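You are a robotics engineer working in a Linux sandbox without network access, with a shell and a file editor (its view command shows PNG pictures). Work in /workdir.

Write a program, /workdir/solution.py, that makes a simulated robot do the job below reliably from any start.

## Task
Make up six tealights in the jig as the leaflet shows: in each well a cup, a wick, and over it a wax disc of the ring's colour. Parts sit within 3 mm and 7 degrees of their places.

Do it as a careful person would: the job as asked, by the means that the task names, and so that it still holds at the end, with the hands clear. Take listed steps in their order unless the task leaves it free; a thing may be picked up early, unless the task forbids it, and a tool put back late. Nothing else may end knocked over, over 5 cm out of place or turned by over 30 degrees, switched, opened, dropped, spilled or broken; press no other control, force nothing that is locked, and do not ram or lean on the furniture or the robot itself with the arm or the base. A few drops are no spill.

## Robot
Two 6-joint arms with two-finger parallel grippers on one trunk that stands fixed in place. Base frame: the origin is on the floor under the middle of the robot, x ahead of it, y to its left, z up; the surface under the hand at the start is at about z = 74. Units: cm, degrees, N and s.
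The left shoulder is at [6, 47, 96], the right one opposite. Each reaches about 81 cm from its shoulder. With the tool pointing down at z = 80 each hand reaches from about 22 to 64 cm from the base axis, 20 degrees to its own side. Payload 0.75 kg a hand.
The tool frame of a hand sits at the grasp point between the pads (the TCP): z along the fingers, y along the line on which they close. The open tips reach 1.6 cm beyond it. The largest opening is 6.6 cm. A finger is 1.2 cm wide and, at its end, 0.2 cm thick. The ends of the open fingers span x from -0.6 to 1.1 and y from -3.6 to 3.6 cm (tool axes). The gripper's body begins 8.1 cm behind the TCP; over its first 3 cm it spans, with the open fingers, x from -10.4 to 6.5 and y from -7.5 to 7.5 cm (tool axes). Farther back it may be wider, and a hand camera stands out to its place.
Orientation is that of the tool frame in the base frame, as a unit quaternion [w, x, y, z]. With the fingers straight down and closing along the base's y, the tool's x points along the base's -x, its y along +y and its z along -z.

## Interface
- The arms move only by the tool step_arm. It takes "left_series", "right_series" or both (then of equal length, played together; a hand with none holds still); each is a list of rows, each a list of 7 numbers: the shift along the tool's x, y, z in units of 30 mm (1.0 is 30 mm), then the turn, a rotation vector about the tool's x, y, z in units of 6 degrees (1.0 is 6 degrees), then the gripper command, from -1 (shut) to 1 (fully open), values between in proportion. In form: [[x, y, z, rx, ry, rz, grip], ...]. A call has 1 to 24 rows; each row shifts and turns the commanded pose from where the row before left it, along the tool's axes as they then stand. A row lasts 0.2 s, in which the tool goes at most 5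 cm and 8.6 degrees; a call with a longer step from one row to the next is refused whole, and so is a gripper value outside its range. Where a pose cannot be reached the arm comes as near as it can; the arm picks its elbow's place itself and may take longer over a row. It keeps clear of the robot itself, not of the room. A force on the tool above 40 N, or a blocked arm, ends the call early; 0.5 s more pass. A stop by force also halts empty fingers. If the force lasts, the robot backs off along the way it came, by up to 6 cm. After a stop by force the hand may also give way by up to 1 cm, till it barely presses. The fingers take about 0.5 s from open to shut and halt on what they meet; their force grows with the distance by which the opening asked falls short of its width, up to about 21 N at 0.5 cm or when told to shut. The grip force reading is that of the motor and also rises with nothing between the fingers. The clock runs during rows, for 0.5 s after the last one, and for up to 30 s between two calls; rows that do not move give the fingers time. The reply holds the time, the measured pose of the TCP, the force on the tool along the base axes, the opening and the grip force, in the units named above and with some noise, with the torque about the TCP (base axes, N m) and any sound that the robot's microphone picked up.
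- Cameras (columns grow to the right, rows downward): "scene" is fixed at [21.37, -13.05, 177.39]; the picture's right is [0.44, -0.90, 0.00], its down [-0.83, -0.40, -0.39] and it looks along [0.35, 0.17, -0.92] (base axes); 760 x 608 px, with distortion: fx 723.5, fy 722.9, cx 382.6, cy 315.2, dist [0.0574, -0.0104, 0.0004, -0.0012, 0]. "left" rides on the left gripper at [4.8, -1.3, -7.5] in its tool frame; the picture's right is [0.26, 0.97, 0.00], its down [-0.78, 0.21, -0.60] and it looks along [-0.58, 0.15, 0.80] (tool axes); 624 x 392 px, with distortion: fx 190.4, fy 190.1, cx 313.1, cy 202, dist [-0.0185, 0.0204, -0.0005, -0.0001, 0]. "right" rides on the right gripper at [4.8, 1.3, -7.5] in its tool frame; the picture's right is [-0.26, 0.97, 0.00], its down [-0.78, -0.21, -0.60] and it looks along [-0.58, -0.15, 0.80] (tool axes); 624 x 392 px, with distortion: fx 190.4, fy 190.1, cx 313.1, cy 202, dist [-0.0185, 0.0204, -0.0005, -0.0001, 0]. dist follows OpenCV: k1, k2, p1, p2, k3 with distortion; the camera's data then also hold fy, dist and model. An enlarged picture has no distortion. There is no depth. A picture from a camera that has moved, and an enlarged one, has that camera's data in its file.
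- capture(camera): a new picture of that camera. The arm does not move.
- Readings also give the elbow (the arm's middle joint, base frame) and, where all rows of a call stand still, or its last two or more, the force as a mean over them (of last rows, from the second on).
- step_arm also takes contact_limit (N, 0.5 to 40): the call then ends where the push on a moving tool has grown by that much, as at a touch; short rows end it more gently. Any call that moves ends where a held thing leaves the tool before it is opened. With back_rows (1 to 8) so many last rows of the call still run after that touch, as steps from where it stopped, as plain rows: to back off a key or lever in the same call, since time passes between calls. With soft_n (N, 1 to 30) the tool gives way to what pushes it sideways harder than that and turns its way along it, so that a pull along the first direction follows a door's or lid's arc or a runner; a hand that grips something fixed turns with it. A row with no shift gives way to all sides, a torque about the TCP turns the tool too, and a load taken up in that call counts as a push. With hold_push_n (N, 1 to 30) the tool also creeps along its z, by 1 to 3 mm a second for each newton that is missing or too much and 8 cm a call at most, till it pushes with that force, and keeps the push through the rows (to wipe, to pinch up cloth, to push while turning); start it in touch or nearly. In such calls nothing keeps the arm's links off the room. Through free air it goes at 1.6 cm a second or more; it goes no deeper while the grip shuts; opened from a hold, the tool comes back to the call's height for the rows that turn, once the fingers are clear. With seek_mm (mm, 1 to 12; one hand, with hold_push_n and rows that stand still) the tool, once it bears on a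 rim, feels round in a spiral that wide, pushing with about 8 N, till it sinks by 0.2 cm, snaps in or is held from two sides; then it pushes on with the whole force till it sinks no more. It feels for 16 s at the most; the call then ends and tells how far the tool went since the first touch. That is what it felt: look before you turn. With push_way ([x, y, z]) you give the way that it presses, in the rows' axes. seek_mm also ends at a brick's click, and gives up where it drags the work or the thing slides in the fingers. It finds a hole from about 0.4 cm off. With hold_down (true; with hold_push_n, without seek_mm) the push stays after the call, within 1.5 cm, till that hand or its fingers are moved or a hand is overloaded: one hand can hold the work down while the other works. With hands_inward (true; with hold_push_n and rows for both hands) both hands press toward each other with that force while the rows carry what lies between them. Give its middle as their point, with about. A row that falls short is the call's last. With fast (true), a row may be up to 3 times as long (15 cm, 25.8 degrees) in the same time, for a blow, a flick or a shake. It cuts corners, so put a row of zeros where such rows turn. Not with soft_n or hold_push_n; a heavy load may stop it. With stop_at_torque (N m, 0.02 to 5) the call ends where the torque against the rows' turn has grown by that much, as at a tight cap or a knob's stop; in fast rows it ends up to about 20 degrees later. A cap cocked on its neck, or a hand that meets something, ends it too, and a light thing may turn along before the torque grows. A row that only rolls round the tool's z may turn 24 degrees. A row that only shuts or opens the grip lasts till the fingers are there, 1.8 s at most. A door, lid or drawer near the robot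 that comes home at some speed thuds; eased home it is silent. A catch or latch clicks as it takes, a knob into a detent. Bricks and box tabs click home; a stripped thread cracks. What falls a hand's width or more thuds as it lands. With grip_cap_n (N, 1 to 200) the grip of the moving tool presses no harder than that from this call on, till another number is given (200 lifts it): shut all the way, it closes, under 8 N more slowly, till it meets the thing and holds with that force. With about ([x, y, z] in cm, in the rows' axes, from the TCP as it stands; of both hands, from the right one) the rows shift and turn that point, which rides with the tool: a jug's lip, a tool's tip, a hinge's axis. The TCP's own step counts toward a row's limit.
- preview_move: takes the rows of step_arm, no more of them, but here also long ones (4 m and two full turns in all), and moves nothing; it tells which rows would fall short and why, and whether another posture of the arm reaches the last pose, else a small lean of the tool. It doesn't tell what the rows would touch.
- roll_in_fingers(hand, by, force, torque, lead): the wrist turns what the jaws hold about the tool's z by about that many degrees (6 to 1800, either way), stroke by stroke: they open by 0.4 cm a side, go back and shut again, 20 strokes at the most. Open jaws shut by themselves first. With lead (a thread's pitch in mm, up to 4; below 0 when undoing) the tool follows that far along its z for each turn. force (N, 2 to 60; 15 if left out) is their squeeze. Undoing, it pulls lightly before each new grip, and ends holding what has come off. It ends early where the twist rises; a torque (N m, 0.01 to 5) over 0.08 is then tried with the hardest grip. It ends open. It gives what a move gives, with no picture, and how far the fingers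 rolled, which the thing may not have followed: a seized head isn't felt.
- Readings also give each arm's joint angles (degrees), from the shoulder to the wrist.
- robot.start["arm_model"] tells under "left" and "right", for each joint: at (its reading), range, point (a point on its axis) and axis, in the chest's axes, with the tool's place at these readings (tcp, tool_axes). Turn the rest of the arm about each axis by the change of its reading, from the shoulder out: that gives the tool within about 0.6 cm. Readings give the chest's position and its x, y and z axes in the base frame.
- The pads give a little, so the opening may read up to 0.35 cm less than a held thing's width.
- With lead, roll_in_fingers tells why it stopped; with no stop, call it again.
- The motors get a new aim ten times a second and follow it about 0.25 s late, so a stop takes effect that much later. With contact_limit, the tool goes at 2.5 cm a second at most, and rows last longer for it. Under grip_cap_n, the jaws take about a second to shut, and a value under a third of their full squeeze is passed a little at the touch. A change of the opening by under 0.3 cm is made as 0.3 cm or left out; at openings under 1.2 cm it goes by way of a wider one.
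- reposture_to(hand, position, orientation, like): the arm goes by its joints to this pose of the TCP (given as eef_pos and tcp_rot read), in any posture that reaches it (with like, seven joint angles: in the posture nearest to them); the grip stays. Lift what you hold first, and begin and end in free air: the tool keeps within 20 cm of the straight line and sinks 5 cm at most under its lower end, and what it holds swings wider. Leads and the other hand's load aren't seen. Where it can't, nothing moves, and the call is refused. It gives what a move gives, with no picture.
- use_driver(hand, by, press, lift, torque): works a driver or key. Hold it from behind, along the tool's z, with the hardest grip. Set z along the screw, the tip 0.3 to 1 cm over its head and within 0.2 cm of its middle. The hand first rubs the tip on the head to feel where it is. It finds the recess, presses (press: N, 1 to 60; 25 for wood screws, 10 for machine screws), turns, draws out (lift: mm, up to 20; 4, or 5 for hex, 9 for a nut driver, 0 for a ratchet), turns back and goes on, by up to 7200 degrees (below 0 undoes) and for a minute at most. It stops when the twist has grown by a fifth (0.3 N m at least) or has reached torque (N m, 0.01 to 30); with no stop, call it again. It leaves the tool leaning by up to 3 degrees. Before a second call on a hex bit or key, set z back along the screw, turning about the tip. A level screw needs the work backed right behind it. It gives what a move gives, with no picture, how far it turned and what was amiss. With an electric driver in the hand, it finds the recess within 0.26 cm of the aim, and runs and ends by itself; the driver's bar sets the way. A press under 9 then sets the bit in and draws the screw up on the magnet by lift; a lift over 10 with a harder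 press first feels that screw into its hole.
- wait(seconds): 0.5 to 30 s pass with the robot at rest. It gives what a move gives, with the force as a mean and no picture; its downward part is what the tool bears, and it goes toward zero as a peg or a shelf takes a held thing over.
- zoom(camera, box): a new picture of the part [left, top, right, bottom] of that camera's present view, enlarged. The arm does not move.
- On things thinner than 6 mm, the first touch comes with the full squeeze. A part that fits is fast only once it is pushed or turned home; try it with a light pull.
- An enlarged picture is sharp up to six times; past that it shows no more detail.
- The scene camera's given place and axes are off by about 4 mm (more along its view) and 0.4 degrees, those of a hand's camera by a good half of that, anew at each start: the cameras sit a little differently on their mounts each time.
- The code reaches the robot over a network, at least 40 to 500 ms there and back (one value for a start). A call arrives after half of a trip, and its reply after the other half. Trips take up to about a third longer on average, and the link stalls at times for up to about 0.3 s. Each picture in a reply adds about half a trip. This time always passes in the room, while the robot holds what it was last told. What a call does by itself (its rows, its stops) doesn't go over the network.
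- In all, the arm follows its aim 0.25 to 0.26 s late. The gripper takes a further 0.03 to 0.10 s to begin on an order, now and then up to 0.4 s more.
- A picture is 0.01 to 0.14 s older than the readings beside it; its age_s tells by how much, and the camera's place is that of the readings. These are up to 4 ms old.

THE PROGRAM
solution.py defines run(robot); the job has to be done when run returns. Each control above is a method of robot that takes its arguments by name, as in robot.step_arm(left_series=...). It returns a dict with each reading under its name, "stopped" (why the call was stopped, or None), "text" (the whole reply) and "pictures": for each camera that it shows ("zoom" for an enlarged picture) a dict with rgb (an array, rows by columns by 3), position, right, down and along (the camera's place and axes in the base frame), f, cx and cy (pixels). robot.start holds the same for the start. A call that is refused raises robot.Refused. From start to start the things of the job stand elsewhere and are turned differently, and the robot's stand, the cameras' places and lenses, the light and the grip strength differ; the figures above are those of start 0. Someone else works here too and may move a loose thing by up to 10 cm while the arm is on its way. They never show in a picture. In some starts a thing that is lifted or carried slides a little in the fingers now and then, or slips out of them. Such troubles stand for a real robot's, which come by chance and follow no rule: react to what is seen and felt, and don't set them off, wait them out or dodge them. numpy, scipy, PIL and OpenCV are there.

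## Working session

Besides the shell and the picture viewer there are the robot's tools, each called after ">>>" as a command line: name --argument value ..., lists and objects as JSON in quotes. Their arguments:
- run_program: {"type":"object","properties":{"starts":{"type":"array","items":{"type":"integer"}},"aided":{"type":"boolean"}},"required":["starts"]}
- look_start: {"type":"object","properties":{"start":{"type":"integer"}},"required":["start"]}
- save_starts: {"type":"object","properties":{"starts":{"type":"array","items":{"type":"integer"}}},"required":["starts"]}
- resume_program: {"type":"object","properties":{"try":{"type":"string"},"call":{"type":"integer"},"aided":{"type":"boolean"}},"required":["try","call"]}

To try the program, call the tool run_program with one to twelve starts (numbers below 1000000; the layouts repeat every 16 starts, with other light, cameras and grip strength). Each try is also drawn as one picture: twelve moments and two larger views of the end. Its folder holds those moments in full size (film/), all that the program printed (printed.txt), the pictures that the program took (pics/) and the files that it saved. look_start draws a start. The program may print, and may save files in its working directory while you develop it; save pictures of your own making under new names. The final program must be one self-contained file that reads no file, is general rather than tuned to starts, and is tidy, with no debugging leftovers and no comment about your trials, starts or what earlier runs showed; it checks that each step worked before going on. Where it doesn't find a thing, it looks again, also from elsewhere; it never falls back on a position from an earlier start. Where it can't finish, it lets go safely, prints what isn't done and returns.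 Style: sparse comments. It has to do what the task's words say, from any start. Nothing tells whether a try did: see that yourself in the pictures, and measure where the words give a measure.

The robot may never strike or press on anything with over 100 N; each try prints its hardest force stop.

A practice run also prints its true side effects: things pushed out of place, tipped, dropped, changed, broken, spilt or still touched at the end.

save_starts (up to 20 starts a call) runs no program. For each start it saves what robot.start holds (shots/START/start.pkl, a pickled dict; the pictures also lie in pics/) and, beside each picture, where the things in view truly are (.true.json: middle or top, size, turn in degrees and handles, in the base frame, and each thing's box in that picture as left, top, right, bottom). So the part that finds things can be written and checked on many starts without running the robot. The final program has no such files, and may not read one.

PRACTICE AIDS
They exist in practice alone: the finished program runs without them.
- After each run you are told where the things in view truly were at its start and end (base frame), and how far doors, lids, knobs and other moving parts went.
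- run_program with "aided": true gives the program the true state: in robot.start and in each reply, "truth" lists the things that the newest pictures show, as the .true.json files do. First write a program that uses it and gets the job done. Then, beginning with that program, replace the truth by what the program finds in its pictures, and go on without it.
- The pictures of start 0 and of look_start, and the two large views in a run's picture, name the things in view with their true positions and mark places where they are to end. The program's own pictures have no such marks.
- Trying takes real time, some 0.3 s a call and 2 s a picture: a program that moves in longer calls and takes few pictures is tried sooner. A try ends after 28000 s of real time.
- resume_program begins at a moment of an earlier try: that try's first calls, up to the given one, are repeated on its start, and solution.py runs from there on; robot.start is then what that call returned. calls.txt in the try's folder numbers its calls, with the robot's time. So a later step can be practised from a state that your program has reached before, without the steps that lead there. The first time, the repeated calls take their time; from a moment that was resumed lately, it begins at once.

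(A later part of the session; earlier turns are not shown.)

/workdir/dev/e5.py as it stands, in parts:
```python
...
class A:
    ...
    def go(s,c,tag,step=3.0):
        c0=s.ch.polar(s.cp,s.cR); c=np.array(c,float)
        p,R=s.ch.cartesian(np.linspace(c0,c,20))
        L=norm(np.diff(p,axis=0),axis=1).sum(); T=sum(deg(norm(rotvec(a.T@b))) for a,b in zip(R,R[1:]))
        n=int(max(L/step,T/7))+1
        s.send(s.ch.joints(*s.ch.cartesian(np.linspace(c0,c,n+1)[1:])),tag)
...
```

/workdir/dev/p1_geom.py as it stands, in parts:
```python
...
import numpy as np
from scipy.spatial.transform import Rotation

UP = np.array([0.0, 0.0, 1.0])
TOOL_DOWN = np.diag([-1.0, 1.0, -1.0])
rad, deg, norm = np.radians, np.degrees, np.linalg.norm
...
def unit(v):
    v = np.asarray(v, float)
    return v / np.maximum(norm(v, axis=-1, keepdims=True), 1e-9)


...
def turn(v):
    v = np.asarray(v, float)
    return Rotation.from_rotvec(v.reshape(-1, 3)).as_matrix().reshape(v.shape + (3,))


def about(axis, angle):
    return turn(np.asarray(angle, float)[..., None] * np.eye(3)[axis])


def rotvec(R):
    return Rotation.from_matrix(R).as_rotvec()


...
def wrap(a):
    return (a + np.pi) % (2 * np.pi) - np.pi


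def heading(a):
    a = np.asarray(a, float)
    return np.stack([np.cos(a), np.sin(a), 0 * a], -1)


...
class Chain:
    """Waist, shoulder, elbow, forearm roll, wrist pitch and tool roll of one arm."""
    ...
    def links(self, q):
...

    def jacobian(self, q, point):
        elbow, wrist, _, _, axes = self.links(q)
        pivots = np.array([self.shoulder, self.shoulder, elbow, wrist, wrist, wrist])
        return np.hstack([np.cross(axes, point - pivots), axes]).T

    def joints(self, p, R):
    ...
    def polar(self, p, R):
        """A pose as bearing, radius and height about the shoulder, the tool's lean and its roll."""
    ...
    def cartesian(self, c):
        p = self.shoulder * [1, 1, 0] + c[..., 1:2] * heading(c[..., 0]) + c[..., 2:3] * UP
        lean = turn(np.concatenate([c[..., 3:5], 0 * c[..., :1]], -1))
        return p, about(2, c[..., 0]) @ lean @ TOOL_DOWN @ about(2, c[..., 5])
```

View /tmp/a.png

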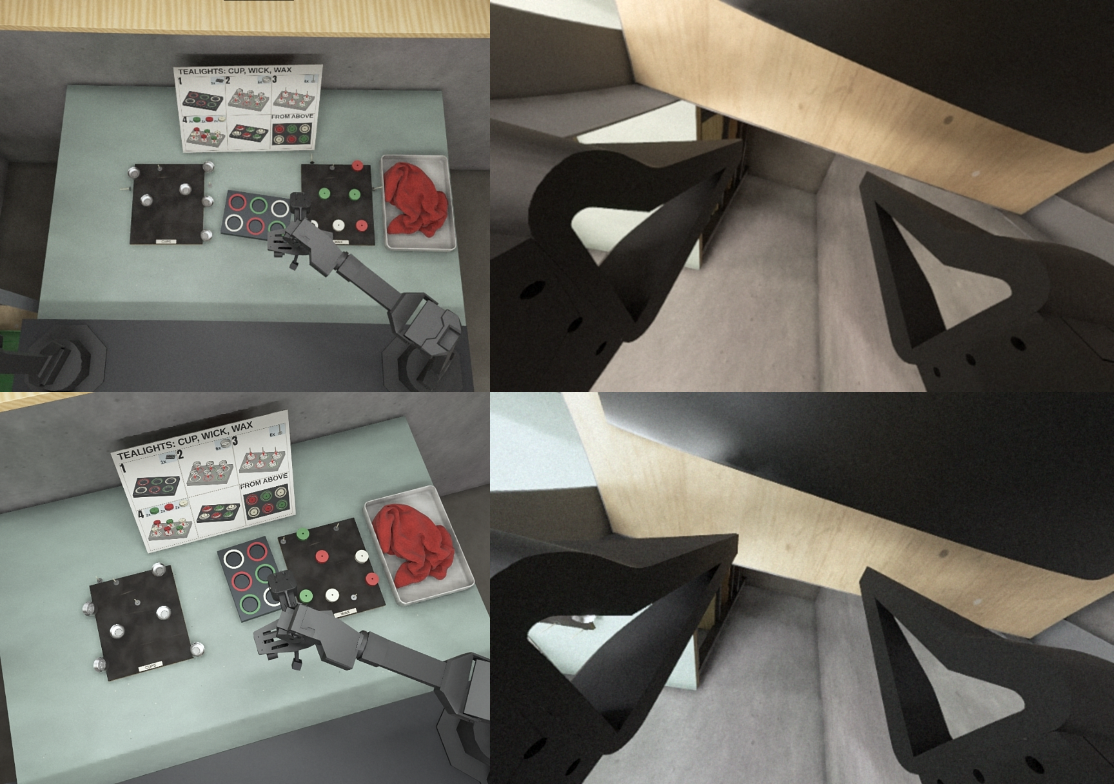

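```bash
cd /workdir && cat > dev/e6.py <<'EOF'
exec_src = None
EOF
sed -n '1,/^def box/p' dev/e5.py | head -n -1 > dev/e6.py && cat >> dev/e6.py <<'EOF'
def run(robot):
    log=[]; pics=[]
    a=A(robot,'right',log)
    r=robot.reposture_to(hand='right',position=[float(v) for v in a.p],orientation=robot.start['right_tcp_rot'])
    print(r['text'][:600])
    for c in ([rad(75),55,112,0,-rad(60),0],[rad(50),66,112,rad(35),-rad(50),0],[rad(85),62,125,0,-rad(65),0]):
        a.go(c,'look')
        pics.append(robot.capture(camera='right')['pictures']['right'])
        cam=pics[-1]; X=(np.array([15,66,112])-cam['position'])@np.array([cam['right'],cam['down'],cam['along']]).T
        u,v=X[:2]/X[2]*cam['f']+[cam['cx'],cam['cy']]
        pics.append(robot.zoom(camera='right',box=[max(0,u-160),max(0,v-100),min(624,u+160),min(392,v+100)])['pictures']['zoom'])
    pickle.dump((log,pics),open('log.pkl','wb'))
EOF
cat dev/p1_geom.py dev/e6.py > solution.py
```

```text
(no output)
```

>>> run_program --starts '[9,10]'

```text
start 9: the program ran to its end; ended at 11 s after 10 calls; force stops 0; side effects: none; picture: runs/009_start9/film.png
truly, at the start (base frame, cm): tealight jig middle [49.8, -3.2, 75.1], turned -98.0 degrees; tealight cup middle [54.1, 30.7, 75.6], turned -68.0 degrees; wick middle [60.0, 11.7, 75.7], turned 143.0 degrees; cream wax disc middle [47.0, -20.0, 75.5], turned -69.0 degrees; tealight cup middle [65.6, 12.4, 75.3], turned -27.0 degrees; wick middle [65.0, 27.6, 76.6], turned -150.0 degrees; red wax disc middle [66.8, -34.6, 75.5], turned 99.0 degrees; tealight cup middle [43.5, 12.3, 75.4], turned 86.0 degrees; wick middle [58.3, 38.1, 74.4], turned -171.0 degrees; green wax disc middle [57.2, -33.3, 75.5], turned 128.0 degrees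; tealight cup middle [57.9, 19.1, 75.6], turned 74.0 degrees; wick middle [66.3, -26.8, 76.6], turned -180.0 degrees; red wax disc middle [47.3, -35.0, 75.5], turned -90.0 degrees; tealight cup middle [63.0, 35.3, 75.6], turned 156.0 degrees; wick middle [59.5, -40.6, 75.8], turned 2.0 degrees; green wax disc middle [57.4, -24.0, 75.5], turned 72.0 degrees
truly, at the end (base frame, cm): tealight jig middle [49.8, -3.2, 75.1], turned -98.0 degrees; tealight cup middle [54.1, 30.7, 75.6], turned -68.0 degrees; wick middle [60.0, 11.7, 75.7], turned 143.0 degrees; cream wax disc middle [47.0, -20.0, 75.5], turned -69.0 degrees; tealight cup middle [65.6, 12.4, 75.3], turned -27.0 degrees; wick middle [65.0, 27.6, 76.6], turned -150.0 degrees; red wax disc middle [66.8, -34.6, 75.5], turned 99.0 degrees; tealight cup middle [43.5, 12.3, 75.4], turned 86.0 degrees; wick middle [58.3, 38.1, 74.4], turned -171.0 degrees; green wax disc middle [57.2, -33.3, 75.5], turned 128.0 degrees; tealight cup middle [57.9, 19.1, 75.6], turned 74.0 degrees; wick middle [66.3, -26.8, 76.6], turned -180.0 degrees; red wax disc middle [47.3, -35.0, 75.5], turned -90.0 degrees; tealight cup middle [63.0, 35.3, 75.6], turned 156.0 degrees; wick middle [59.5, -40.6, 75.8], turned 2.0 degrees; green wax disc middle [57.4, -24.0, 75.5], turned 72.0 degrees
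t: 0.8
left_eef_pos: [22.16, 79.62, 106.17]
left_tcp_rot: [-0.009, -0.002, 1.0, -0.019]
left_ft_force: [0.3, 0.6, 1.5]
left_torque: [-0.17, 0.03, -0.02]
left_width: 6.6
left_grasp_force: 0.1
left_joint angles: [-63.7, 2.4, 0.0, 86.8, 0.0, 93.2, -63.5]
left_elbow: [9.21, 53.5, 125.69]
right_eef_pos: [33.06, -12.61, 103.81]
right_tcp_rot: [-0.004, -0.001, 1.0, -0.005]
right_ft_force: [-0.7, -0.7, 2.7]
right_torque: [0.04, -0.01, 0.01]
right_width: 6.6
right_grasp_force: 0.1
right_joint angles: [51.8, 16.1, 0.0, 72.7, 0.1, 92.0, 51.7]
right_elbow: [14.7, -36.02, 123.21]
chest position: [-0.01, 0.

start 10: the program ran to its end; ended at 11 s after 10 calls; force stops 0; side effects: none; picture: runs/009_start10/film.png
truly, at the start (base frame, cm): tealight jig middle [57.7, -7.4, 75.1], turned -176.0 degrees; tealight cup middle [66.5, 16.2, 75.6], turned 21.0 degrees; wick middle [68.4, 32.2, 75.7], turned 2.0 degrees; cream wax disc middle [55.8, -37.0, 75.5], turned 174.0 degrees; tealight cup middle [61.0, 35.7, 75.4], turned -12.0 degrees; wick middle [59.5, 23.7, 76.6], turned -177.0 degrees; red wax disc middle [58.6, -26.7, 75.5], turned -101.0 degrees; tealight cup middle [43.1, 11.8, 75.3], turned -43.0 degrees; wick middle [66.4, 27.9, 76.6], turned 63.0 degrees; green wax disc middle [66.2, -23.7, 75.5], turned 159.0 degrees; tealight cup middle [53.0, 30.0, 75.6], turned -99.0 degrees; wick middle [65.8, -18.1, 76.6], turned 144.0 degrees; red wax disc middle [49.0, -37.5, 75.5], turned 154.0 degrees; tealight cup middle [54.6, 17.6, 75.6], turned 126.0 degrees; wick middle [65.6, -33.2, 76.6], turned 73.0 degrees; green wax disc middle [49.2, -19.3, 75.5], turned -136.0 degrees
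truly, at the end (base frame, cm): tealight jig middle [57.7, -7.4, 75.1], turned -176.0 degrees; tealight cup middle [66.5, 16.2, 75.6], turned 21.0 degrees; wick middle [68.4, 32.2, 75.7], turned 2.0 degrees; cream wax disc middle [55.8, -37.0, 75.5], turned 174.0 degrees; tealight cup middle [61.0, 35.7, 75.4], turned -12.0 degrees; wick middle [59.5, 23.7, 76.6], turned -177.0 degrees; red wax disc middle [58.6, -26.7, 75.5], turned -101.0 degrees; tealight cup middle [43.1, 11.8, 75.3], turned -43.0 degrees; wick middle [66.4, 27.9, 76.6], turned 63.0 degrees; green wax disc middle [66.2, -23.7, 75.5], turned 159.0 degrees; tealight cup middle [53.0, 30.0, 75.6], turned -99.0 degrees; wick middle [65.8, -18.1, 76.6], turned 144.0 degrees; red wax disc middle [49.0, -37.5, 75.5], turned 154.0 degrees; tealight cup middle [54.6, 17.6, 75.6], turned 126.0 degrees; wick middle [65.6, -33.2, 76.6], turned 73.0 degrees; green wax disc middle [49.2, -19.3, 75.5], turned -136.0 degrees
t: 0.8
left_eef_pos: [19.49, 80.38, 102.96]
left_tcp_rot: [-0.003, -0.001, 1.0, -0.004]
left_ft_force: [0.0, -1.9, -0.1]
left_torque: [0.02, -0.06, 0.03]
left_width: 6.61
left_grasp_force: 0.1
left_joint angles: [-67.9, 0.7, 0.0, 95.0, -0.2, 84.9, -67.9]
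left_elbow: [8.41, 52.91, 125.9]
right_eef_pos: [34.43, -8.29, 102.83]
right_tcp_rot: [-0.004, -0.002, 1.0, -0.005]
right_ft_force: [0.0, 0.7, 3.0]
right_torque: [0.03, 0.0, 0.01]
right_width: 6.61
right_grasp_force: 0.1
right_joint angles: [53.7, 25.7, 0.0, 59.8, 0.1, 95.3, 53.4]
right_elbow: [16.9, -32.2, 120.41]
chest position: [-0.0, -0.0,
```

```bash
cd /workdir && python3 -c "
import pickle,cv2,numpy as np
np.set_printoptions(precision=1,suppress=True)
rows=[]
for s in (9,10):
    log,pics=pickle.load(open(f'runs/009_start{s}/log.pkl','rb'))
    rows.append(np.hstack([cv2.resize(pics[i]['rgb'],(624,392)) for i in (1,3,5)]))
    for i in (1,3,5): print(pics[i]['position'],pics[i]['rgb'].shape)
    print(log[0][2:5])
cv2.imwrite('/tmp/a.png',np.vstack(rows)[...,::-1])
"
```

```text
[ 16.9  -1.5 109.7] (388, 624, 3)
[ 43.7  -4.2 112. ] (388, 624, 3)
[  9.5   7.3 120.7] (388, 624, 3)
(array([ 0.9,  1.1, -1.1, -0. ,  1.6,  0.9]), array([ 1.3,  1.3, -1.4, -0. ,  0.4, -0. ]), array([ 1.3,  1.3, -1.4, -0. ,  0.4,  0. ]))
[ 17.   -1.7 109.7] (388, 624, 3)
[ 44.   -4.1 111.9] (388, 624, 3)
[  9.5   7.2 120.9] (388, 624, 3)
(array([ 0.9,  0.9, -0.8,  0. ,  1.7,  0.9]), array([ 1.3,  1.3, -1.4, -0. ,  0.4, -0. ]), array([ 1.3,  1.3, -1.4,  0. ,  0.4, -0. ]))
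```

View /tmp/a.png

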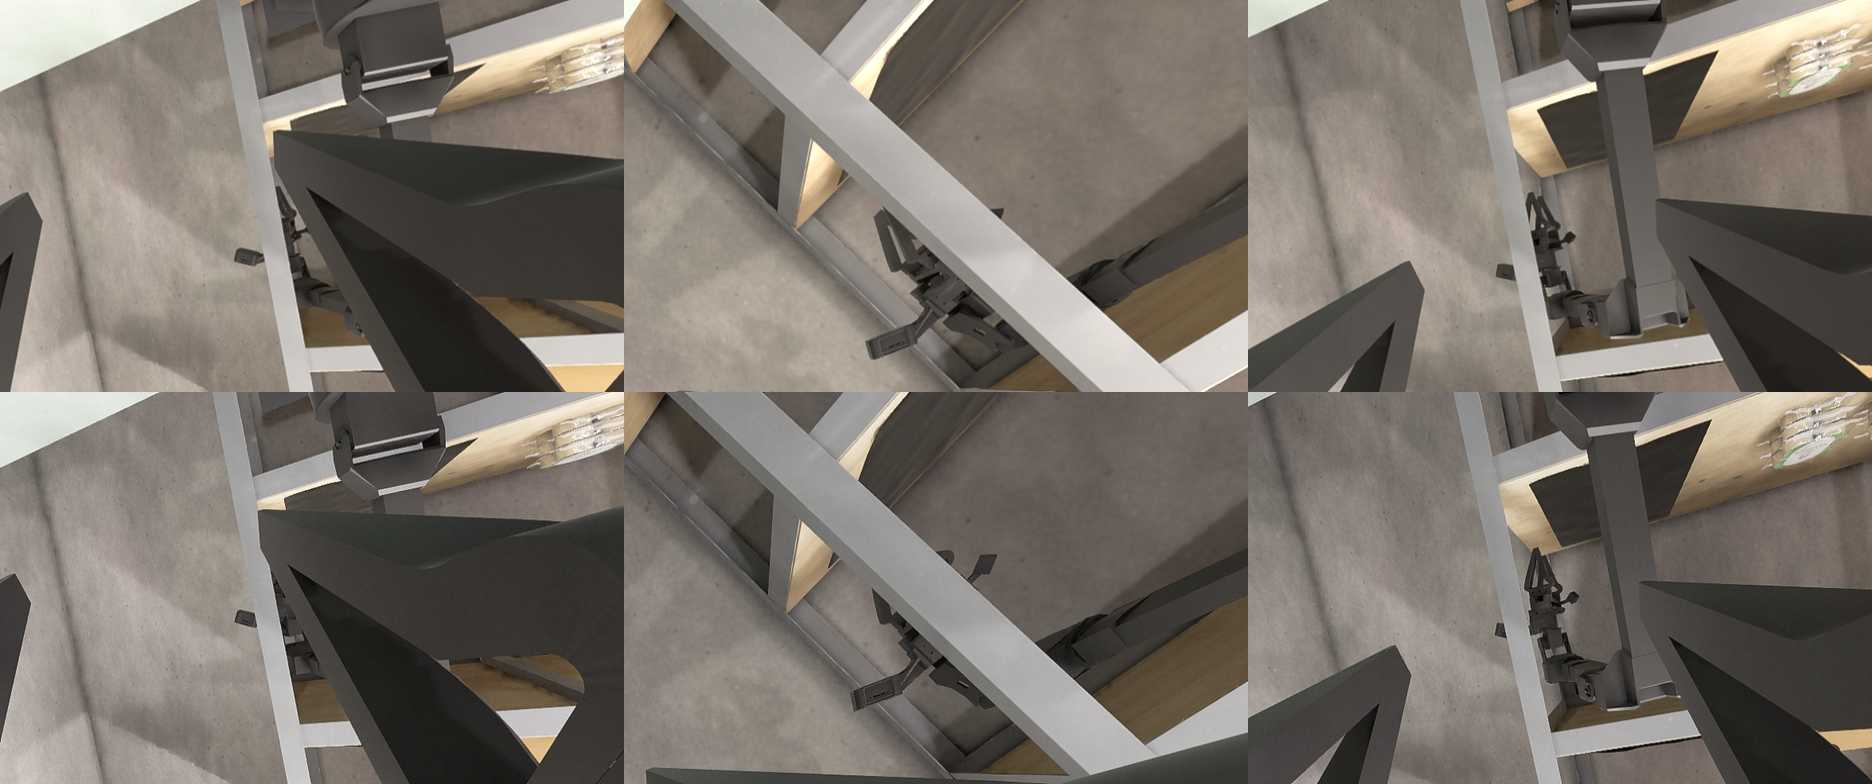

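```bash
cd /workdir && cat > /tmp/tri.py <<'EOF'
import pickle,cv2,numpy as np
np.set_printoptions(precision=1,suppress=True)
def ray(d,u,v):
    v=v*388/392
    r=(u-d['cx'])/d['f']*d['right']+(v-d['cy'])/d['f']*d['down']+d['along']; return d['position'],r/np.linalg.norm(r)
def tri(R):
    A=sum(np.eye(3)-np.outer(r,r) for p,r in R); b=sum((np.eye(3)-np.outer(r,r))@p for p,r in R); X=np.linalg.solve(A,b)
    return X,np.array([np.linalg.norm(np.cross(X-p,r)) for p,r in R])
log,P=pickle.load(open('runs/009_start9/log.pkl','rb'))
print('B',*tri([ray(P[1],258,97),ray(P[5],246,92),ray(P[3],199,55)]))
print('A',*tri([ray(P[1],262,122),ray(P[5],252,122),ray(P[3],223,80)]))
print('C',*tri([ray(P[1],307,347),ray(P[5],308,355),ray(P[3],536,358)]))
print('D',*tri([ray(P[5],295,175),ray(P[3],174,226)]))
print('mount',*tri([ray(P[1],243,256),ray(P[5],254,271),ray(P[3],250,350)]))
print('mat corner',*tri([ray(P[1],485,65),ray(P[5],468,52)]))
log,P=pickle.load(open('runs/009_start10/log.pkl','rb'))
print('B',*tri([ray(P[1],254,91),ray(P[5],244,63),ray(P[3],181,42)]))
print('C',*tri([ray(P[1],301,347),ray(P[5],307,345),ray(P[3],528,352)]))
print('mount',*tri([ray(P[1],243,225),ray(P[5],252,238),ray(P[3],237,306)]))
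st=pickle.load(open('shots/9/start.pkl','rb')); print(st['arm_model']['left'])
EOF
python3 /tmp/tri.py; python3 -c "
import cv2
a=cv2.imread('/workdir/runs/008_start9/film/01_5s.png'); b=cv2.imread('/workdir/runs/008_start9/film/03_18s.png'); print(a.shape); cv2.imwrite('/tmp/a.png',cv2.hconcat([a,b]))"
```

```text
B [21.5 67.4 93.7] [0.6 0.5 0.2]
A [21.6 67.7 97.8] [0.5 0.7 0.3]
C [ 21.2  65.1 136.6] [0.4 0.4 0.1]
D [ 23.8 117.6  98.3] [0.9 0.9]
mount [ 32.6  85.  122. ] [0.6 0.9 0.5]
mat corner [-9.2 66.9 99.1] [0.3 0.3]
B [21.5 66.4 91.6] [0.7 1.1 0.6]
C [ 21.5  64.4 135.5] [1.4 1.3 0.3]
mount [ 30.6  82.2 115.3] [0.2 0.9 0.9]
{'at': [-63.67, 2.45, 0.0, 86.76, 0.05, 93.19, -63.46], 'range': [[-175.0, 175.0], [-104.0, 70.0], [0.0, 0.0], [2.0, 178.0], [-175.0, 175.0], [-105.0, 126.0], [-175.0, 175.0]], 'point': [[6.0, 47.0, -4.8], [6.0, 47.0, 0.0], [6.0, 47.0, 0.0], [9.21, 53.48, 29.72], [18.08, 71.4, 30.0], [22.51, 80.37, 30.13], [22.32, 79.97, 19.67]], 'axis': [[0.0, 0.0, -1.0], [-0.8963, 0.4435, 0.0], [0.0, 0.0, 0.0], [-0.8963, 0.4435, 0.0], [-0.4435, -0.8962, -0.0138], [-0.8963, 0.4435, -0.0009], [0.0178, 0.0379, 0.9991]], 'slides': [False, False, False, False, False, False, False], 'tcp': [22.16, 79.61, 10.18], 'tool_axes': [[-0.9998, -0.0042, 0.0171], [-0.0048, 0.9993, -0.0378], [-0.017, -0.0379, -0.9991]]}
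(400, 640, 3)
```

```bash
cd /workdir
python3 - <<'EOF'
import re
s=open('/workdir/dev/p1_geom.py').read()
s=s.replace('''    def jacobian(self, q, point):
        elbow, wrist, _, _, axes = self.links(q)
        pivots = np.array([self.shoulder, self.shoulder, elbow, wrist, wrist, wrist])
        return np.hstack([np.cross(axes, point - pivots), axes]).T
''','''    def levers(self, q, behind):
        """How a point so far behind the TCP moves with each joint."""
        elbow, wrist, tcp, R, axes = self.links(q)
        pivots = [self.shoulder, self.shoulder, elbow, wrist, wrist, wrist]
        return np.stack([np.cross(a, tcp - behind * R[..., 2] - o) for a, o in zip(axes, pivots)], -1)
''')
s=s.replace("from scipy.spatial.transform import Rotation\n","from scipy.optimize import least_squares\nfrom scipy.spatial.transform import Rotation\n")
s=s.replace("TOOL_DOWN = np.diag","TABLE = 74.0\nTOOL_DOWN = np.diag")
open('/workdir/dev/p1_geom.py','w').write(s)
EOF
cat > dev/p2_arm.py <<'EOF'


# ---------------------------------------------------------------- arms

class Stopped(Exception):
    """A move ended early."""


class Arm:
    """One arm, with a fitted model of where its hand truly is and of the friction in its joints."""

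    PRIOR = np.r_[rad([2.5] * 6), rad([0.1, 2, 2, 2, 2, 0.1]), [0.5] * 3, rad([0.3] * 3), [0.2] * 3, rad([0.3] * 3)]

    def __init__(self, robot, side):
        self.robot, self.side, self.outward = robot, side, 1 if side == 'left' else -1
        self.chain = Chain(robot.start['arm_model'][side], np.round(robot.start['chest position'], 1))
        self.fault, self.sightings = np.zeros(24), []
        self.lag = rad([[-0.19, -0.5, -0.7, -0.3, -0.4, -0.3], [0.17, 1.9, 0.5, 0.3, 0.2, 0.25]])
        self.way = np.zeros(6, int)
        self.read(robot.start)
        self.opening, self.aim, self.command = 6.6, self.q, self.q
        self.lens = robot.start['pictures'][side]
        p, R = self.chain.pose(self.q)
        self.mount = R.T @ (self.lens['position'] - p), R.T @ camera_axes(self.lens)

    def read(self, reply):
        R = Rotation.from_quat(np.roll(reply[self.side + '_tcp_rot'], -1)).as_matrix()
        self.q = self.chain.joints(np.array(reply[self.side + '_eef_pos']), R)
        self.width, self.force = reply[self.side + '_width'], np.array(reply[self.side + '_ft_force'])
        return reply

    def pose(self, q=None, fault=None):
        """The true pose of the tool: joint offsets, sag under the hand's weight and a shift of the base."""
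        q, x = self.q if q is None else q, self.fault if fault is None else fault
        p, R = self.chain.pose(q + x[:6] - x[6:12] * self.chain.levers(q, 13)[..., 2, :] / 30)
        base = turn(x[15:18])
        return (p - self.chain.shoulder) @ base.T + self.chain.shoulder + x[12:15], base @ R

    def camera(self, q=None, fault=None):
        x = self.fault if fault is None else fault
        p, R = self.pose(q, x)
        return p + R @ (self.mount[0] + x[18:21]), R @ turn(x[21:24]) @ self.mount[1]

    def solve(self, p, R):
        """The readings at which the tool truly has this pose."""
        q = goal = self.chain.joints(p, R)
        for _ in range(4):
            q = q + wrap(goal - self.chain.joints(*self.pose(q)))
        return q

    def calibrate(self):
        q, position, axes = (np.array(column) for column in zip(*self.sightings))

        def misfit(x):
            p, R = self.camera(q, x)
            spin = rotvec(R @ np.swapaxes(axes, 1, 2))
            shift = p - position + np.cross(spin, 12 * axes[..., 2])
            return np.r_[shift.ravel() / 0.03, spin.ravel() / rad(0.08), x / self.PRIOR]

        self.fault = least_squares(misfit, self.fault, x_scale=self.PRIOR, loss='soft_l1', f_scale=2).x

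    def look(self, points=None):
        """A hand-camera picture, enlarged on the given points."""
        box = frame(self.lens, *self.camera(), points)
        reply = self.read(self.robot.zoom(camera=self.side, box=box))
        return View.of(reply['pictures']['zoom'], *self.camera())

    def sync(self):
        """Make the robot's commanded pose equal to the one kept here. Only for free air."""
        self.command = self.q + self.lag.mean(0)
        p, R = self.chain.pose(self.command)
        orientation = np.roll(Rotation.from_matrix(R).as_quat(), 1)
        self.read(self.robot.reposture_to(hand=self.side, position=p.tolist(), orientation=orientation.tolist()))
        self.aim = self.q

    def send(self, commands, **options):
        rows = []
        p, R = self.chain.pose(self.command)
        for command in commands:
            there, turned = self.chain.pose(command)
            count = int(max(norm(there - p) / 4.6, deg(norm(rotvec(R.T @ turned))) / 8)) + 1
            for there, turned in zip(*self.chain.pose(np.linspace(self.command, command, count + 1)[1:])):
                rows.append([*R.T @ (there - p) / 3, *deg(rotvec(R.T @ turned)) / 6, self.opening / 3.3 - 1])
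                p, R = there, turned
            self.command = command
        for batch in np.array_split(np.array(rows), (len(rows) + 23) // 24):
            reply = self.read(self.robot.step_arm(**{self.side + '_series': batch.tolist()}, **options))
            if reply['stopped']:
                self.aim = self.command = self.q
                raise Stopped(reply['stopped'])

    def follow(self, path, learn=True, **options):
        """Run through joint readings, leading each joint by its friction."""
        commands, start = [], self.q
        for q in path:
            way = np.where(abs(q - self.aim) > 1e-4, q > self.aim, self.way)
            if not commands and (way != self.way).any():
                commands.append(self.aim + self.lag.mean(0) + (way - 0.5) * 0.6 * np.ptp(self.lag, axis=0))
            self.way, self.aim = way, q
            commands.append(q + self.lag[way, range(6)])
        self.send(commands + commands[-1:], **options)
        if learn:
            moved = (self.q - start) * (2 * self.way - 1) > rad(0.6)
            self.lag[self.way, range(6)] += 0.5 * moved * np.clip(self.aim - self.q, -0.02, 0.02)

    def line(self, p, R, step=2.0):
        p0, R0 = self.pose(self.aim)
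        spin = rotvec(R @ R0.T)
        share = eased(max(norm(p - p0) / step, deg(norm(spin)) / (2.5 * step)))
        return self.solve(p0 + share * (p - p0), turn(share * spin) @ R0)

    def arc(self, polar, step=3.5):
        """A path round the shoulder to a pose in polar form."""
        start = self.chain.polar(*self.pose(self.aim))
        p, R = self.chain.cartesian(np.linspace(start, polar, 20))
        length = norm(np.diff(p, axis=0), axis=1).sum()
        spin = deg(norm(rotvec(R[1:] @ np.swapaxes(R[:-1], 1, 2)), axis=1)).sum()
        share = eased(max(length / step, spin / (2 * step)))
        return self.solve(*self.chain.cartesian(start + share * (polar - start)))

    def move(self, p, R, step=2.0, **options):
        self.follow(self.line(p, R, step), **options)

    def travel(self, p, R, height):
        """Rise to the height, swing round and come down on the pose."""
        start, end = self.chain.polar(*self.pose(self.aim)), self.chain.polar(p, R)
        stops = [np.r_[c[:2], height, c[3:]] for c in (start, end) if c[2] < height - 0.3] + [end]
        aim, path = self.aim, []
        for stop in stops:
            path.extend(self.arc(stop))
            self.aim = path[-1]
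        self.aim = aim
        self.follow(path)

    def settle(self, p, R, tolerance=0.1, tries=4):
        """Nudge the joints till the tool is at the pose; tells whether it got there."""
        goal = self.solve(p, R)
        for _ in range(tries):
            if norm(self.pose()[0] - p) < tolerance:
                return True
            miss = goal - self.q
            off = abs(miss) * norm(self.chain.levers(self.q, 0), axis=0) > tolerance / 3
            way = np.where(off, miss > 0, self.way)
            command = np.where(way == self.way, self.command + miss, goal + self.lag[way, range(6)])
            self.way, self.aim = way, goal
            self.send([np.where(off, command, self.command)] * 2)
        return norm(self.pose()[0] - p) < tolerance

    def fingers(self, opening, force=200):
        self.opening = opening
        self.send([self.command] * 2, grip_cap_n=force)

    def park(self):
        self.travel(*self.chain.cartesian(np.array([-self.outward * rad(68), 27, 97, 0, 0, 0])), 88)

    def come_round(self):
        """From far out to the side, fold in close to the base before swinging past the furniture there."""
        if self.outward * self.q[0] > rad(45):
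            for bearing, radius, roll in ((90, 35, -90), (90, 11, -90), (0, 11, -90), (-20, 27, 0)):
                side = self.outward
                self.follow(self.arc(np.array([side * rad(bearing), radius, 107, 0, 0, side * rad(roll)]), 2.5))


def eased(count):
    """Shares of a way for about so many rows, slower at both ends."""
    t = np.linspace(0, 1, int(count * 1.25) + 3)[1:, None]
    return t - 0.6 * np.sin(2 * np.pi * t) / (2 * np.pi)
EOF
cat > dev/p3_see.py <<'EOF'


# ---------------------------------------------------------------- pictures

def camera_axes(picture):
    return Rotation.from_matrix(np.array([picture['right'], picture['down'], picture['along']]).T).as_matrix()


def frame(lens, position, axes, points):
    """The box in a camera's plain picture that holds the points."""
    size = np.array(lens['rgb'].shape[1::-1], float)
    if points is None:
        return [0.0, 0.0, *size.tolist()]
    X = (np.reshape(points, (-1, 3)) - position) @ axes
    uv = X[:, :2] / np.maximum(X[:, 2:], 1) * lens['f'] + [lens['cx'], lens['cy']]
    low, high = np.clip(uv.min(0), 0, size), np.clip(uv.max(0), 0, size)
    half = size / 2 * np.clip(((high - low) / size).max(), 1 / 6, 1)
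    middle = np.clip((low + high) / 2, half, size - half)
    return np.r_[middle - half, middle + half].tolist()


def cube(centre, half):
    return centre + half * (np.indices((2, 2, 2)).reshape(3, -1).T * 2 - 1)


@dataclass
class View:
    """An undistorted picture and the camera's place in the base frame."""
    image: np.ndarray
    position: np.ndarray
    axes: np.ndarray
    f: float
    centre: np.ndarray

    @classmethod
    def of(cls, picture, position, axes):
        image = cv2.GaussianBlur(picture['rgb'].astype(np.float32), (0, 0), 0.8)
        return cls(image, position, axes, picture['f'], np.array([picture['cx'], picture['cy']]))

    def project(self, points):
        X = (points - self.position) @ self.axes
        return X[..., :2] / np.maximum(X[..., 2:], 0.1) * self.f + self.centre

    def shows(self, points):
        uv = self.project(points)
        return ((uv > 2) & (uv < np.array(self.image.shape[1::-1]) - 3)).all(-1)

    def colour(self, points):
        """Colours at a two-dimensional array of points."""
        uv = self.project(points).astype(np.float32)
        return cv2.remap(self.image, uv[..., 0], uv[..., 1], cv2.INTER_LINEAR, borderMode=cv2.BORDER_REPLICATE)

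    def edges(self, points, normals, span, polarity=None):
        """Offset along each normal to the best edge within the span, and that edge's contrast."""
        step = max(np.median(norm(points - self.position, axis=-1)) / self.f / 2, span / 16)
        count = int(span / step) + 1
        t = np.arange(-count - 2, count + 3) * step
        profile = self.colour(points[:, None] + t[:, None] * normals[:, None])
        if polarity is None:
            contrast = norm(profile[:, 4:] - profile[:, :-4], axis=-1)
        else:
            value = profile[..., :2].max(-1)
            contrast = np.maximum((value[:, 4:] - value[:, :-4]) * polarity[:, None], 0)
        t = t[2:-2]
        peak = np.zeros_like(contrast)
        peak[:, 1:-1] = (contrast[:, 1:-1] >= contrast[:, 2:]) & (contrast[:, 1:-1] > contrast[:, :-2])
        merit = peak * contrast / (contrast + 25) * (1 - 0.4 * (t / t[-1]) ** 2)
        best, rows = np.clip(merit.argmax(1), 1, len(t) - 2), np.arange(len(points))
        a, b, c = contrast[rows, best - 1], contrast[rows, best], contrast[rows, best + 1]
        offset = t[best] + step * np.clip(0.5 * (a - c) / np.minimum(a - 2 * b + c, -1e-6), -0.5, 0.5)
        return offset, b * peak[rows, best] * self.shows(points)


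def align(outline, p, R, views, spans, stiffness):
    """Move a thing's pose till its outline lies on the edges in the views. Also gives the share that matched."""
    p0, R0, stiffness = p, R, np.diag(stiffness)
    for span in spans:
        slopes, offsets, weights = [], [], []
        for view in views:
            points, tangents, polarity = outline(p, R, view)
            if len(points):
                normals = unit(np.cross(points - view.position, tangents))
                offset, contrast = view.edges(points, normals, span, polarity)
                slopes.append(np.hstack([normals, np.cross(points - p, normals)]))
                offsets.append(offset)
                weights.append(np.clip((contrast - 5) / 15, 0, 1))
        if not slopes:
            return p, R, 0.0
        J, offset, weight = np.vstack(slopes), np.concatenate(offsets), np.concatenate(weights)
        drift, x = np.r_[p - p0, rotvec(R @ R0.T)], np.zeros(6)
        for scale in span * np.array([0.6, 0.3, 0.2, 0.15]):
            w = weight / (1 + ((offset - J @ x) / scale) ** 2) / span ** 2
            x = np.linalg.solve((J.T * w) @ J + stiffness, (J.T * w) @ offset - stiffness @ drift)
        p, R = p + x[:3], turn(x[3:]) @ R
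    return p, R, float(np.mean(weight * np.exp(-((offset - J @ x) / (0.4 * span)) ** 2)))


class Scene:
    """The fixed camera."""

    def __init__(self, robot):
        self.robot, self.lens = robot, robot.start['pictures']['scene']
        self.position, self.axes = np.array(self.lens['position'], float), camera_axes(self.lens)

    def look(self, points):
        reply = self.robot.zoom(camera='scene', box=frame(self.lens, self.position, self.axes, points))
        return View.of(reply['pictures']['zoom'], self.position, self.axes)

    def shift(self, seen, true):
        """Correct the camera's place so that a thing seen at one pose comes to lie at the other."""
        spin = true[1] @ seen[1].T
        self.position, self.axes = true[0] + spin @ (self.position - seen[0]), spin @ self.axes


# ---------------------------------------------------------------- the jig

class Jig:
    HALF = np.array([10.2, 6.9])
    TOP = TABLE + 2.2
    WELLS = np.array([[x, y, 0] for x in (-6.6, 0, 6.6) for y in (-3.3, 3.3)])
    RING = (2.2, 2.7)

    def __init__(self):
        self.p, self.R = None, None

    @property
    def yaw(self):
        return np.arctan2(self.R[1, 0], self.R[0, 0])

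    @property
    def wells(self):
        return self.p + self.WELLS @ self.R.T

    def bounds(self, margin=0.0):
        return self.p + cube(0, np.r_[self.HALF - 0.8 + margin, 0]) @ self.R.T

    def outline(self, p, R, view):
        angle = np.linspace(0, 2 * np.pi, 48, endpoint=False)
        out, along = heading(angle) @ R.T, heading(angle + np.pi / 2) @ R.T
        points = (p + self.WELLS @ R.T)[:, None, None] + np.reshape(self.RING, (2, 1, 1)) * out
        tangents = np.broadcast_to(along, points.shape).reshape(-1, 3)
        polarity = np.broadcast_to([[1], [-1]], points.shape[:-1]).ravel()
        seen = view.shows(points).ravel()
        return points.reshape(-1, 3)[seen], tangents[seen], polarity[seen]

    def search(self, view, centre, reach, yaws):
        """The level pose near the centre at which six bright rings show best."""
        pitch, count = 0.15, int((reach + 11) / 0.15)
        grid = np.indices((2 * count + 1,) * 2).transpose(1, 2, 0) - count
        points = np.dstack([centre[:2] + grid * pitch, np.full(grid.shape[:2], self.TOP)])
        value = np.log(view.colour(points)[..., :2].max(-1) + 20)
        offsets = np.indices((47, 47)).transpose(1, 2, 0) - 23
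        radius, sector = norm(offsets, axis=-1) * pitch, np.arctan2(offsets[..., 1], offsets[..., 0]) // (np.pi / 4) % 8
        rings = 0
        for k in range(8):
            band, outside = (abs(radius - 2.45) < 0.17) & (sector == k), (abs(radius - 3.05) < 0.17) & (sector == k)
            rings += np.clip(cv2.filter2D(value, -1, band / band.sum() - outside / outside.sum()), -0.2, 0.4) / 3.2
        rings *= view.shows(points)
        inner = int(reach / pitch)
        scores = []
        for yaw in yaws:
            corners = np.round((self.WELLS @ about(2, yaw).T)[:, :2] / pitch).astype(int) + count - inner
            scores.append(np.mean([rings[i:i + 2 * inner + 1, j:j + 2 * inner + 1] for i, j in corners], 0))
        k, i, j = np.unravel_index(np.argmax(scores), np.shape(scores))
        return points[i + count - inner, j + count - inner], about(2, yaws[k]), scores[k][i, j]

    def fit(self, views, p, R, spans=(0.4, 0.25, 0.12, 0.06, 0.04)):
        return align(self.outline, p, R, views, spans, [1, 1, 1, 400, 400, 100])
EOF
cat > dev/dbg.py <<'EOF'


# ---- development only
import pickle, time, json
np.set_printoptions(precision=2, suppress=True, linewidth=200)
LOG = []
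def keep(tag, **kw):
    for k, v in kw.items():
        if isinstance(v, View): kw[k] = ('view', np.clip(v.image + .5, 0, 255).astype(np.uint8), v.position, v.axes, v.f, v.centre)
    LOG.append((tag, kw))
def dump():
    pickle.dump(LOG, open('log.pkl', 'wb'))
EOF
cat > dev/e7.py <<'EOF'
def truth_of(robot):
    r=robot.capture(camera='scene'); return r.get('truth')
def sight(arm, jig, wide):
    v=arm.look(None if wide else jig.bounds(1.5))
    p,R=jig.p,jig.R
    if wide:
        p,R,s=jig.search(v,jig.p,4,jig.yaw+rad(np.arange(-8,9)))
        p,R,q=jig.fit([v],p,R,(0.8,0.6,0.4,0.25,0.12,0.06,0.04))
    else: p,R,q=jig.fit([v],p,R)
    spin=jig.R@R.T
    print(arm.side,'sight %.2f'%q,p-jig.p,deg(rotvec(spin)),'miss',(arm.pose()[0]-arm.pose(arm.aim)[0]))
    keep('sight',side=arm.side,v=v,q=arm.q,p=p,R=R,jp=jig.p,jR=jig.R,score=q)
    if q>0.4:
        arm.sightings.append((arm.q,jig.p+spin@(v.position-p),spin@v.axes)); arm.calibrate()
def run(robot):
  try:
    arms=[Arm(robot,'left'),Arm(robot,'right')]; scene=Scene(robot); jig=Jig()
    for a in arms:
        a.sync(); print('sync',deg(a.command-a.q)); a.come_round(); a.park(); print('lag',deg(a.command-a.q))
    T=truth_of(robot); keep('truth',T=T)
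    v=scene.look(cube(np.array([52,0,76.]),np.array([22,24,0])))
    t=time.time(); p,R,s=jig.search(v,np.array([50,0,0.]),18,rad(np.arange(0,180,1.5))); print('search',p,s,time.time()-t)
    jig.p,jig.R=p,R
    v=scene.look(jig.bounds(1)); p,R,q=jig.fit([v],p,R); print('fit',p,deg(rotvec(R)),q, T[0]['centre'],T[0]['yaw'])
    keep('scenejig',v=v,p=p,R=R)
    jig.p,jig.R=p,R
    jig.p,jig.R=np.r_[p[:2],jig.TOP],about(2,jig.yaw); scene.shift((p,R),(jig.p,jig.R))
    keep('overview',v=scene.look(cube(np.array([52,0,75.]),np.array([24,52,0]))))
    for y in (-36,-16,16,36):
        for x in (48,62): keep('tile',v=scene.look(cube(np.array([x,y,75.]),np.array([9,12,1.5]))))
    for a in arms:
        d=jig.p-a.chain.shoulder; b=np.arctan2(d[1],d[0]); r=np.hypot(*d[:2])
        for k,(db,dr,z,lx,ly,roll) in enumerate([(0,-2,88,0,0,0),(0,-6,86,0,-20,0),(3,-3,85,0,0,50),(-3,-3,85,0,0,-50),(4,-4,85,20,-10,10),(-4,-4,85,-20,-10,-10),(0,-10,84,0,-40,0),(0,-2,86,0,0,100),(0,-2,86,0,0,-100),(0,-4,83,0,-10,0)]):
            rr=r+dr; ly=min(ly,-max(0,rr-56)*3.2)
            a.travel(*a.chain.cartesian(np.array([b+rad(db),rr,z,rad(lx),rad(ly),rad(roll)])),80)
            sight(a,jig,k<2)
        x=a.fault; print('fault',deg(x[:12]),x[12:15],deg(x[15:18]),x[18:21],deg(x[21:])); keep('fault',side=a.side,x=x,s=a.sightings,mount=a.mount)
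        print('lag',deg(a.lag))
        for t in T[1:]:
            c=np.array(t['centre'])+jig.p-T[0]['centre']-1.1*UP
            if (t['centre'][1]>T[0]['centre'][1])!=(a.side=='left'): continue
            d=c-a.chain.shoulder; b=np.arctan2(d[1],d[0]); r=np.hypot(*d[:2])
            for db,dr,dz in ((2.5,-3,8),(0,-0.5,5.5)):
                ly=-max(0,r+dr-56)*3.0
                p,R=a.chain.cartesian(np.array([b+rad(db),r+dr,c[2]+dz+max(0,-ly-30)*.1,0,rad(ly),0]))
                a.travel(p,R,82); e0=a.pose()[0]-p
                ok=a.settle(p,R,0.08); 
                keep('part',side=a.side,t=t,c=c,v=a.look(cube(c,2.2)),q=a.q,e0=e0,e1=a.pose()[0]-p,ok=ok,tool=a.pose(),width=a.width)
        a.park()
  finally: dump()
EOF
cat dev/p1_geom.py dev/p2_arm.py dev/p3_see.py dev/dbg.py dev/e7.py > solution.py && python3 -c "import solution"
```

```text
(no output)
```

>>> run_program --starts '[9,11]' --aided true

```text
start 9: the program crashed; ended at 42 s after 25 calls; force stops 0; side effects: none; picture: runs/010_start9/film.png
truly, at the start (base frame, cm): tealight jig middle [49.8, -3.2, 75.1], turned -98.0 degrees; tealight cup middle [54.1, 30.7, 75.6], turned -68.0 degrees; wick middle [60.0, 11.7, 75.7], turned 143.0 degrees; cream wax disc middle [47.0, -20.0, 75.5], turned -69.0 degrees; tealight cup middle [65.6, 12.4, 75.3], turned -27.0 degrees; wick middle [65.0, 27.6, 76.6], turned -150.0 degrees; red wax disc middle [66.8, -34.6, 75.5], turned 99.0 degrees; tealight cup middle [43.5, 12.3, 75.4], turned 86.0 degrees; wick middle [58.3, 38.1, 74.4], turned -171.0 degrees; green wax disc middle [57.2, -33.3, 75.5], turned 128.0 degrees; tealight cup middle [57.9, 19.1, 75.6], turned 74.0 degrees; wick middle [66.3, -26.8, 76.6],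 turned -180.0 degrees; red wax disc middle [47.3, -35.0, 75.5], turned -90.0 degrees; tealight cup middle [63.0, 35.3, 75.6], turned 156.0 degrees; wick middle [59.5, -40.6, 75.8], turned 2.0 degrees; green wax disc middle [57.4, -24.0, 75.5], turned 72.0 degrees
truly, at the end (base frame, cm): tealight jig middle [49.8, -3.2, 75.1], turned -98.0 degrees; tealight cup middle [54.1, 30.7, 75.6], turned -68.0 degrees; wick middle [60.0, 11.7, 75.7], turned 143.0 degrees; cream wax disc middle [47.0, -20.0, 75.5], turned -69.0 degrees; tealight cup middle [65.6, 12.4, 75.3], turned -27.0 degrees; wick middle [65.0, 27.6, 76.6], turned -150.0 degrees; red wax disc middle [66.8, -34.6, 75.5], turned 99.0 degrees; tealight cup middle [43.5, 12.3, 75.4], turned 86.0 degrees; wick middle [58.3, 38.1, 74.4], turned -171.0 degrees; green wax disc middle [57.2, -33.3, 75.5], turned 128.0 degrees; tealight cup middle [57.9, 19.1, 75.6], turned 74.0 degrees; wick middle [66.3, -26.8, 76.6], turned -180.0 degrees; red wax disc middle [47.3, -35.0, 75.5], turned -90.0 degrees; tealight cup middle [63.0, 35.3, 75.6], turned 156.0 degrees; wick middle [59.5, -40.6, 75.8], turned 2.0 degrees; green wax disc middle [57.4, -24.0, 75.5], turned 72.0 degrees
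sync [-0.02  0.63  0.04  0.05  0.12 -0.03]
lag [-0.31  0.03 -0.29 -0.1  -0.33 -0.  ]
sync [-0.02  0.58  0.17 -0.07  0.14  0.08]
lag [ 0.06  1.49  0.03  0.   -0.27 -0.37]
search [49.55 -3.15 76.2 ] 0.9986016 0.11421895027160645
fit [49.74 -3.17 75.75] [ 0.31 -0.16 81.68] 0.7351149966997681 [49.8, -3.2, 75.1] -98.0
Traceback (most recent call last):
  File "solution.py", line 509, in run
    sight(a,jig,k<2)
    ~~~~~^^^^^^^^^^^
  File "solution.py", line 477, in sight
    v=arm.look(None if wide else jig.bounds(1.5))
  File "solution.py", line 191, in look
    reply = self.read(self.robot.zoom(camera=self.side, box=box))
  File "solution.py", line 153, in read
    R = Rotation.from_quat(np.roll(reply[self.side + '_tcp_rot'], -1)).as_matrix()
                                   ~~~~~^^^^^^^^^^^^^^^^^^^^^^^^
KeyError: 'left_tcp_rot'

start 11: the program crashed; ended at 16 s after 18 calls; force stops 0; side effects: none; picture: runs/010_start11/film.png
truly, at the start (base frame, cm): tealight jig middle [46.9, 4.4, 75.1], turned -84.0 degrees; tealight cup middle [46.5, 21.7, 75.6], turned -3.0 degrees; wick middle [68.8, 26.7, 75.7], turned 149.0 degrees; cream wax disc middle [60.5, -27.3, 75.5], turned 70.0 degrees; tealight cup middle [67.4, 21.6, 75.5], turned 128.0 degrees; wick middle [53.5, 23.5, 76.6], turned -164.0 degrees; red wax disc middle [66.7, -18.4, 75.5], turned 105.0 degrees; tealight cup middle [59.3, 33.1, 75.6], turned 85.0 degrees; wick middle [69.3, 32.0, 74.4], turned 79.0 degrees; green wax disc middle [57.6, -21.8, 75.5], turned -88.0 degrees; tealight cup middle [57.8, 38.8, 75.6], turned 79.0 degrees; wick middle [65.0, -8.5, 74.4], turned 2.0 degrees; red wax disc middle [48.3, -28.5, 75.5], turned -6.0 degrees; tealight cup middle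 [66.6, 37.5, 75.6], turned -148.0 degrees; wick middle [45.2, -9.4, 74.4], turned -175.0 degrees; green wax disc middle [51.8, -12.4, 75.5], turned 168.0 degrees
truly, at the end (base frame, cm): tealight jig middle [46.9, 4.4, 75.1], turned -84.0 degrees; tealight cup middle [46.5, 21.7, 75.6], turned -3.0 degrees; wick middle [68.8, 26.7, 75.7], turned 149.0 degrees; cream wax disc middle [60.5, -27.3, 75.5], turned 70.0 degrees; tealight cup middle [67.4, 21.6, 75.5], turned 128.0 degrees; wick middle [53.5, 23.5, 76.6], turned -164.0 degrees; red wax disc middle [66.7, -18.4, 75.5], turned 105.0 degrees; tealight cup middle [59.3, 33.1, 75.6], turned 85.0 degrees; wick middle [69.3, 32.0, 74.4], turned 79.0 degrees; green wax disc middle [57.6, -21.8, 75.5], turned -88.0 degrees; tealight cup middle [57.8, 38.8, 75.6], turned 79.0 degrees; wick middle [65.0, -8.5, 74.4], turned 2.0 degrees; red wax disc middle [48.3, -28.5, 75.5], turned -6.0 degrees; tealight cup middle [66.6, 37.5, 75.6], turned -148.0 degrees; wick middle [45.2, -9.4, 74.4], turned -175.0 degrees; green wax disc middle [51.8, -12.4, 75.5], turned 168.0 degrees
sync [-0.05  0.65  0.04  0.07 -0.09 -0.07]
lag [-0.33  1.29  0.12  0.1   0.06  0.16]
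sync [-0.02  0.72 -0.06  0.06 -0.14 -0.03]
lag [ 0.22  1.43 -0.11 -0.14 -0.28  0.26]
search [46.55  3.6  76.2 ] 1.0 0.1290605068206787
fit [47.04  4.37 75.37] [ 0.08  0.15 95.56] 0.7677694946232333 [46.9, 4.4, 75.1] -84.0
Traceback (most recent call last):
  File "solution.py", line 509, in run
    sight(a,jig,k<2)
    ~~~~~^^^^^^^^^^^
  File "solution.py", line 477, in sight
    v=arm.look(None if wide else jig.bounds(1.5))
  File "solution.py", line 191, in look
    reply = self.read(self.robot.zoom(camera=self.side, box=box))
  File "solution.py", line 153, in read
    R = Rotation.from_quat(np.roll(reply[self.side + '_tcp_rot'], -1)).as_matrix()
                                   ~~~~~^^^^^^^^^^^^^^^^^^^^^^^^
KeyError: 'left_tcp_rot'
```

```bash
cd /workdir && python3 - <<'EOF'
s=open('/workdir/dev/p2_arm.py').read()
s=s.replace('''        reply = self.read(self.robot.zoom(camera=self.side, box=box))
        return View.of(reply['pictures']['zoom'], *self.camera())
''','''        picture = self.robot.zoom(camera=self.side, box=box)['pictures']['zoom']
        R = camera_axes(picture) @ self.mount[1].T
        self.q = self.chain.joints(picture['position'] - R @ self.mount[0], R)
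        return View.of(picture, *self.camera())
''')
open('/workdir/dev/p2_arm.py','w').write(s)
EOF
cat dev/p1_geom.py dev/p2_arm.py dev/p3_see.py dev/dbg.py dev/e7.py > solution.py && python3 -c "import solution"
```

```text
(no output)
```

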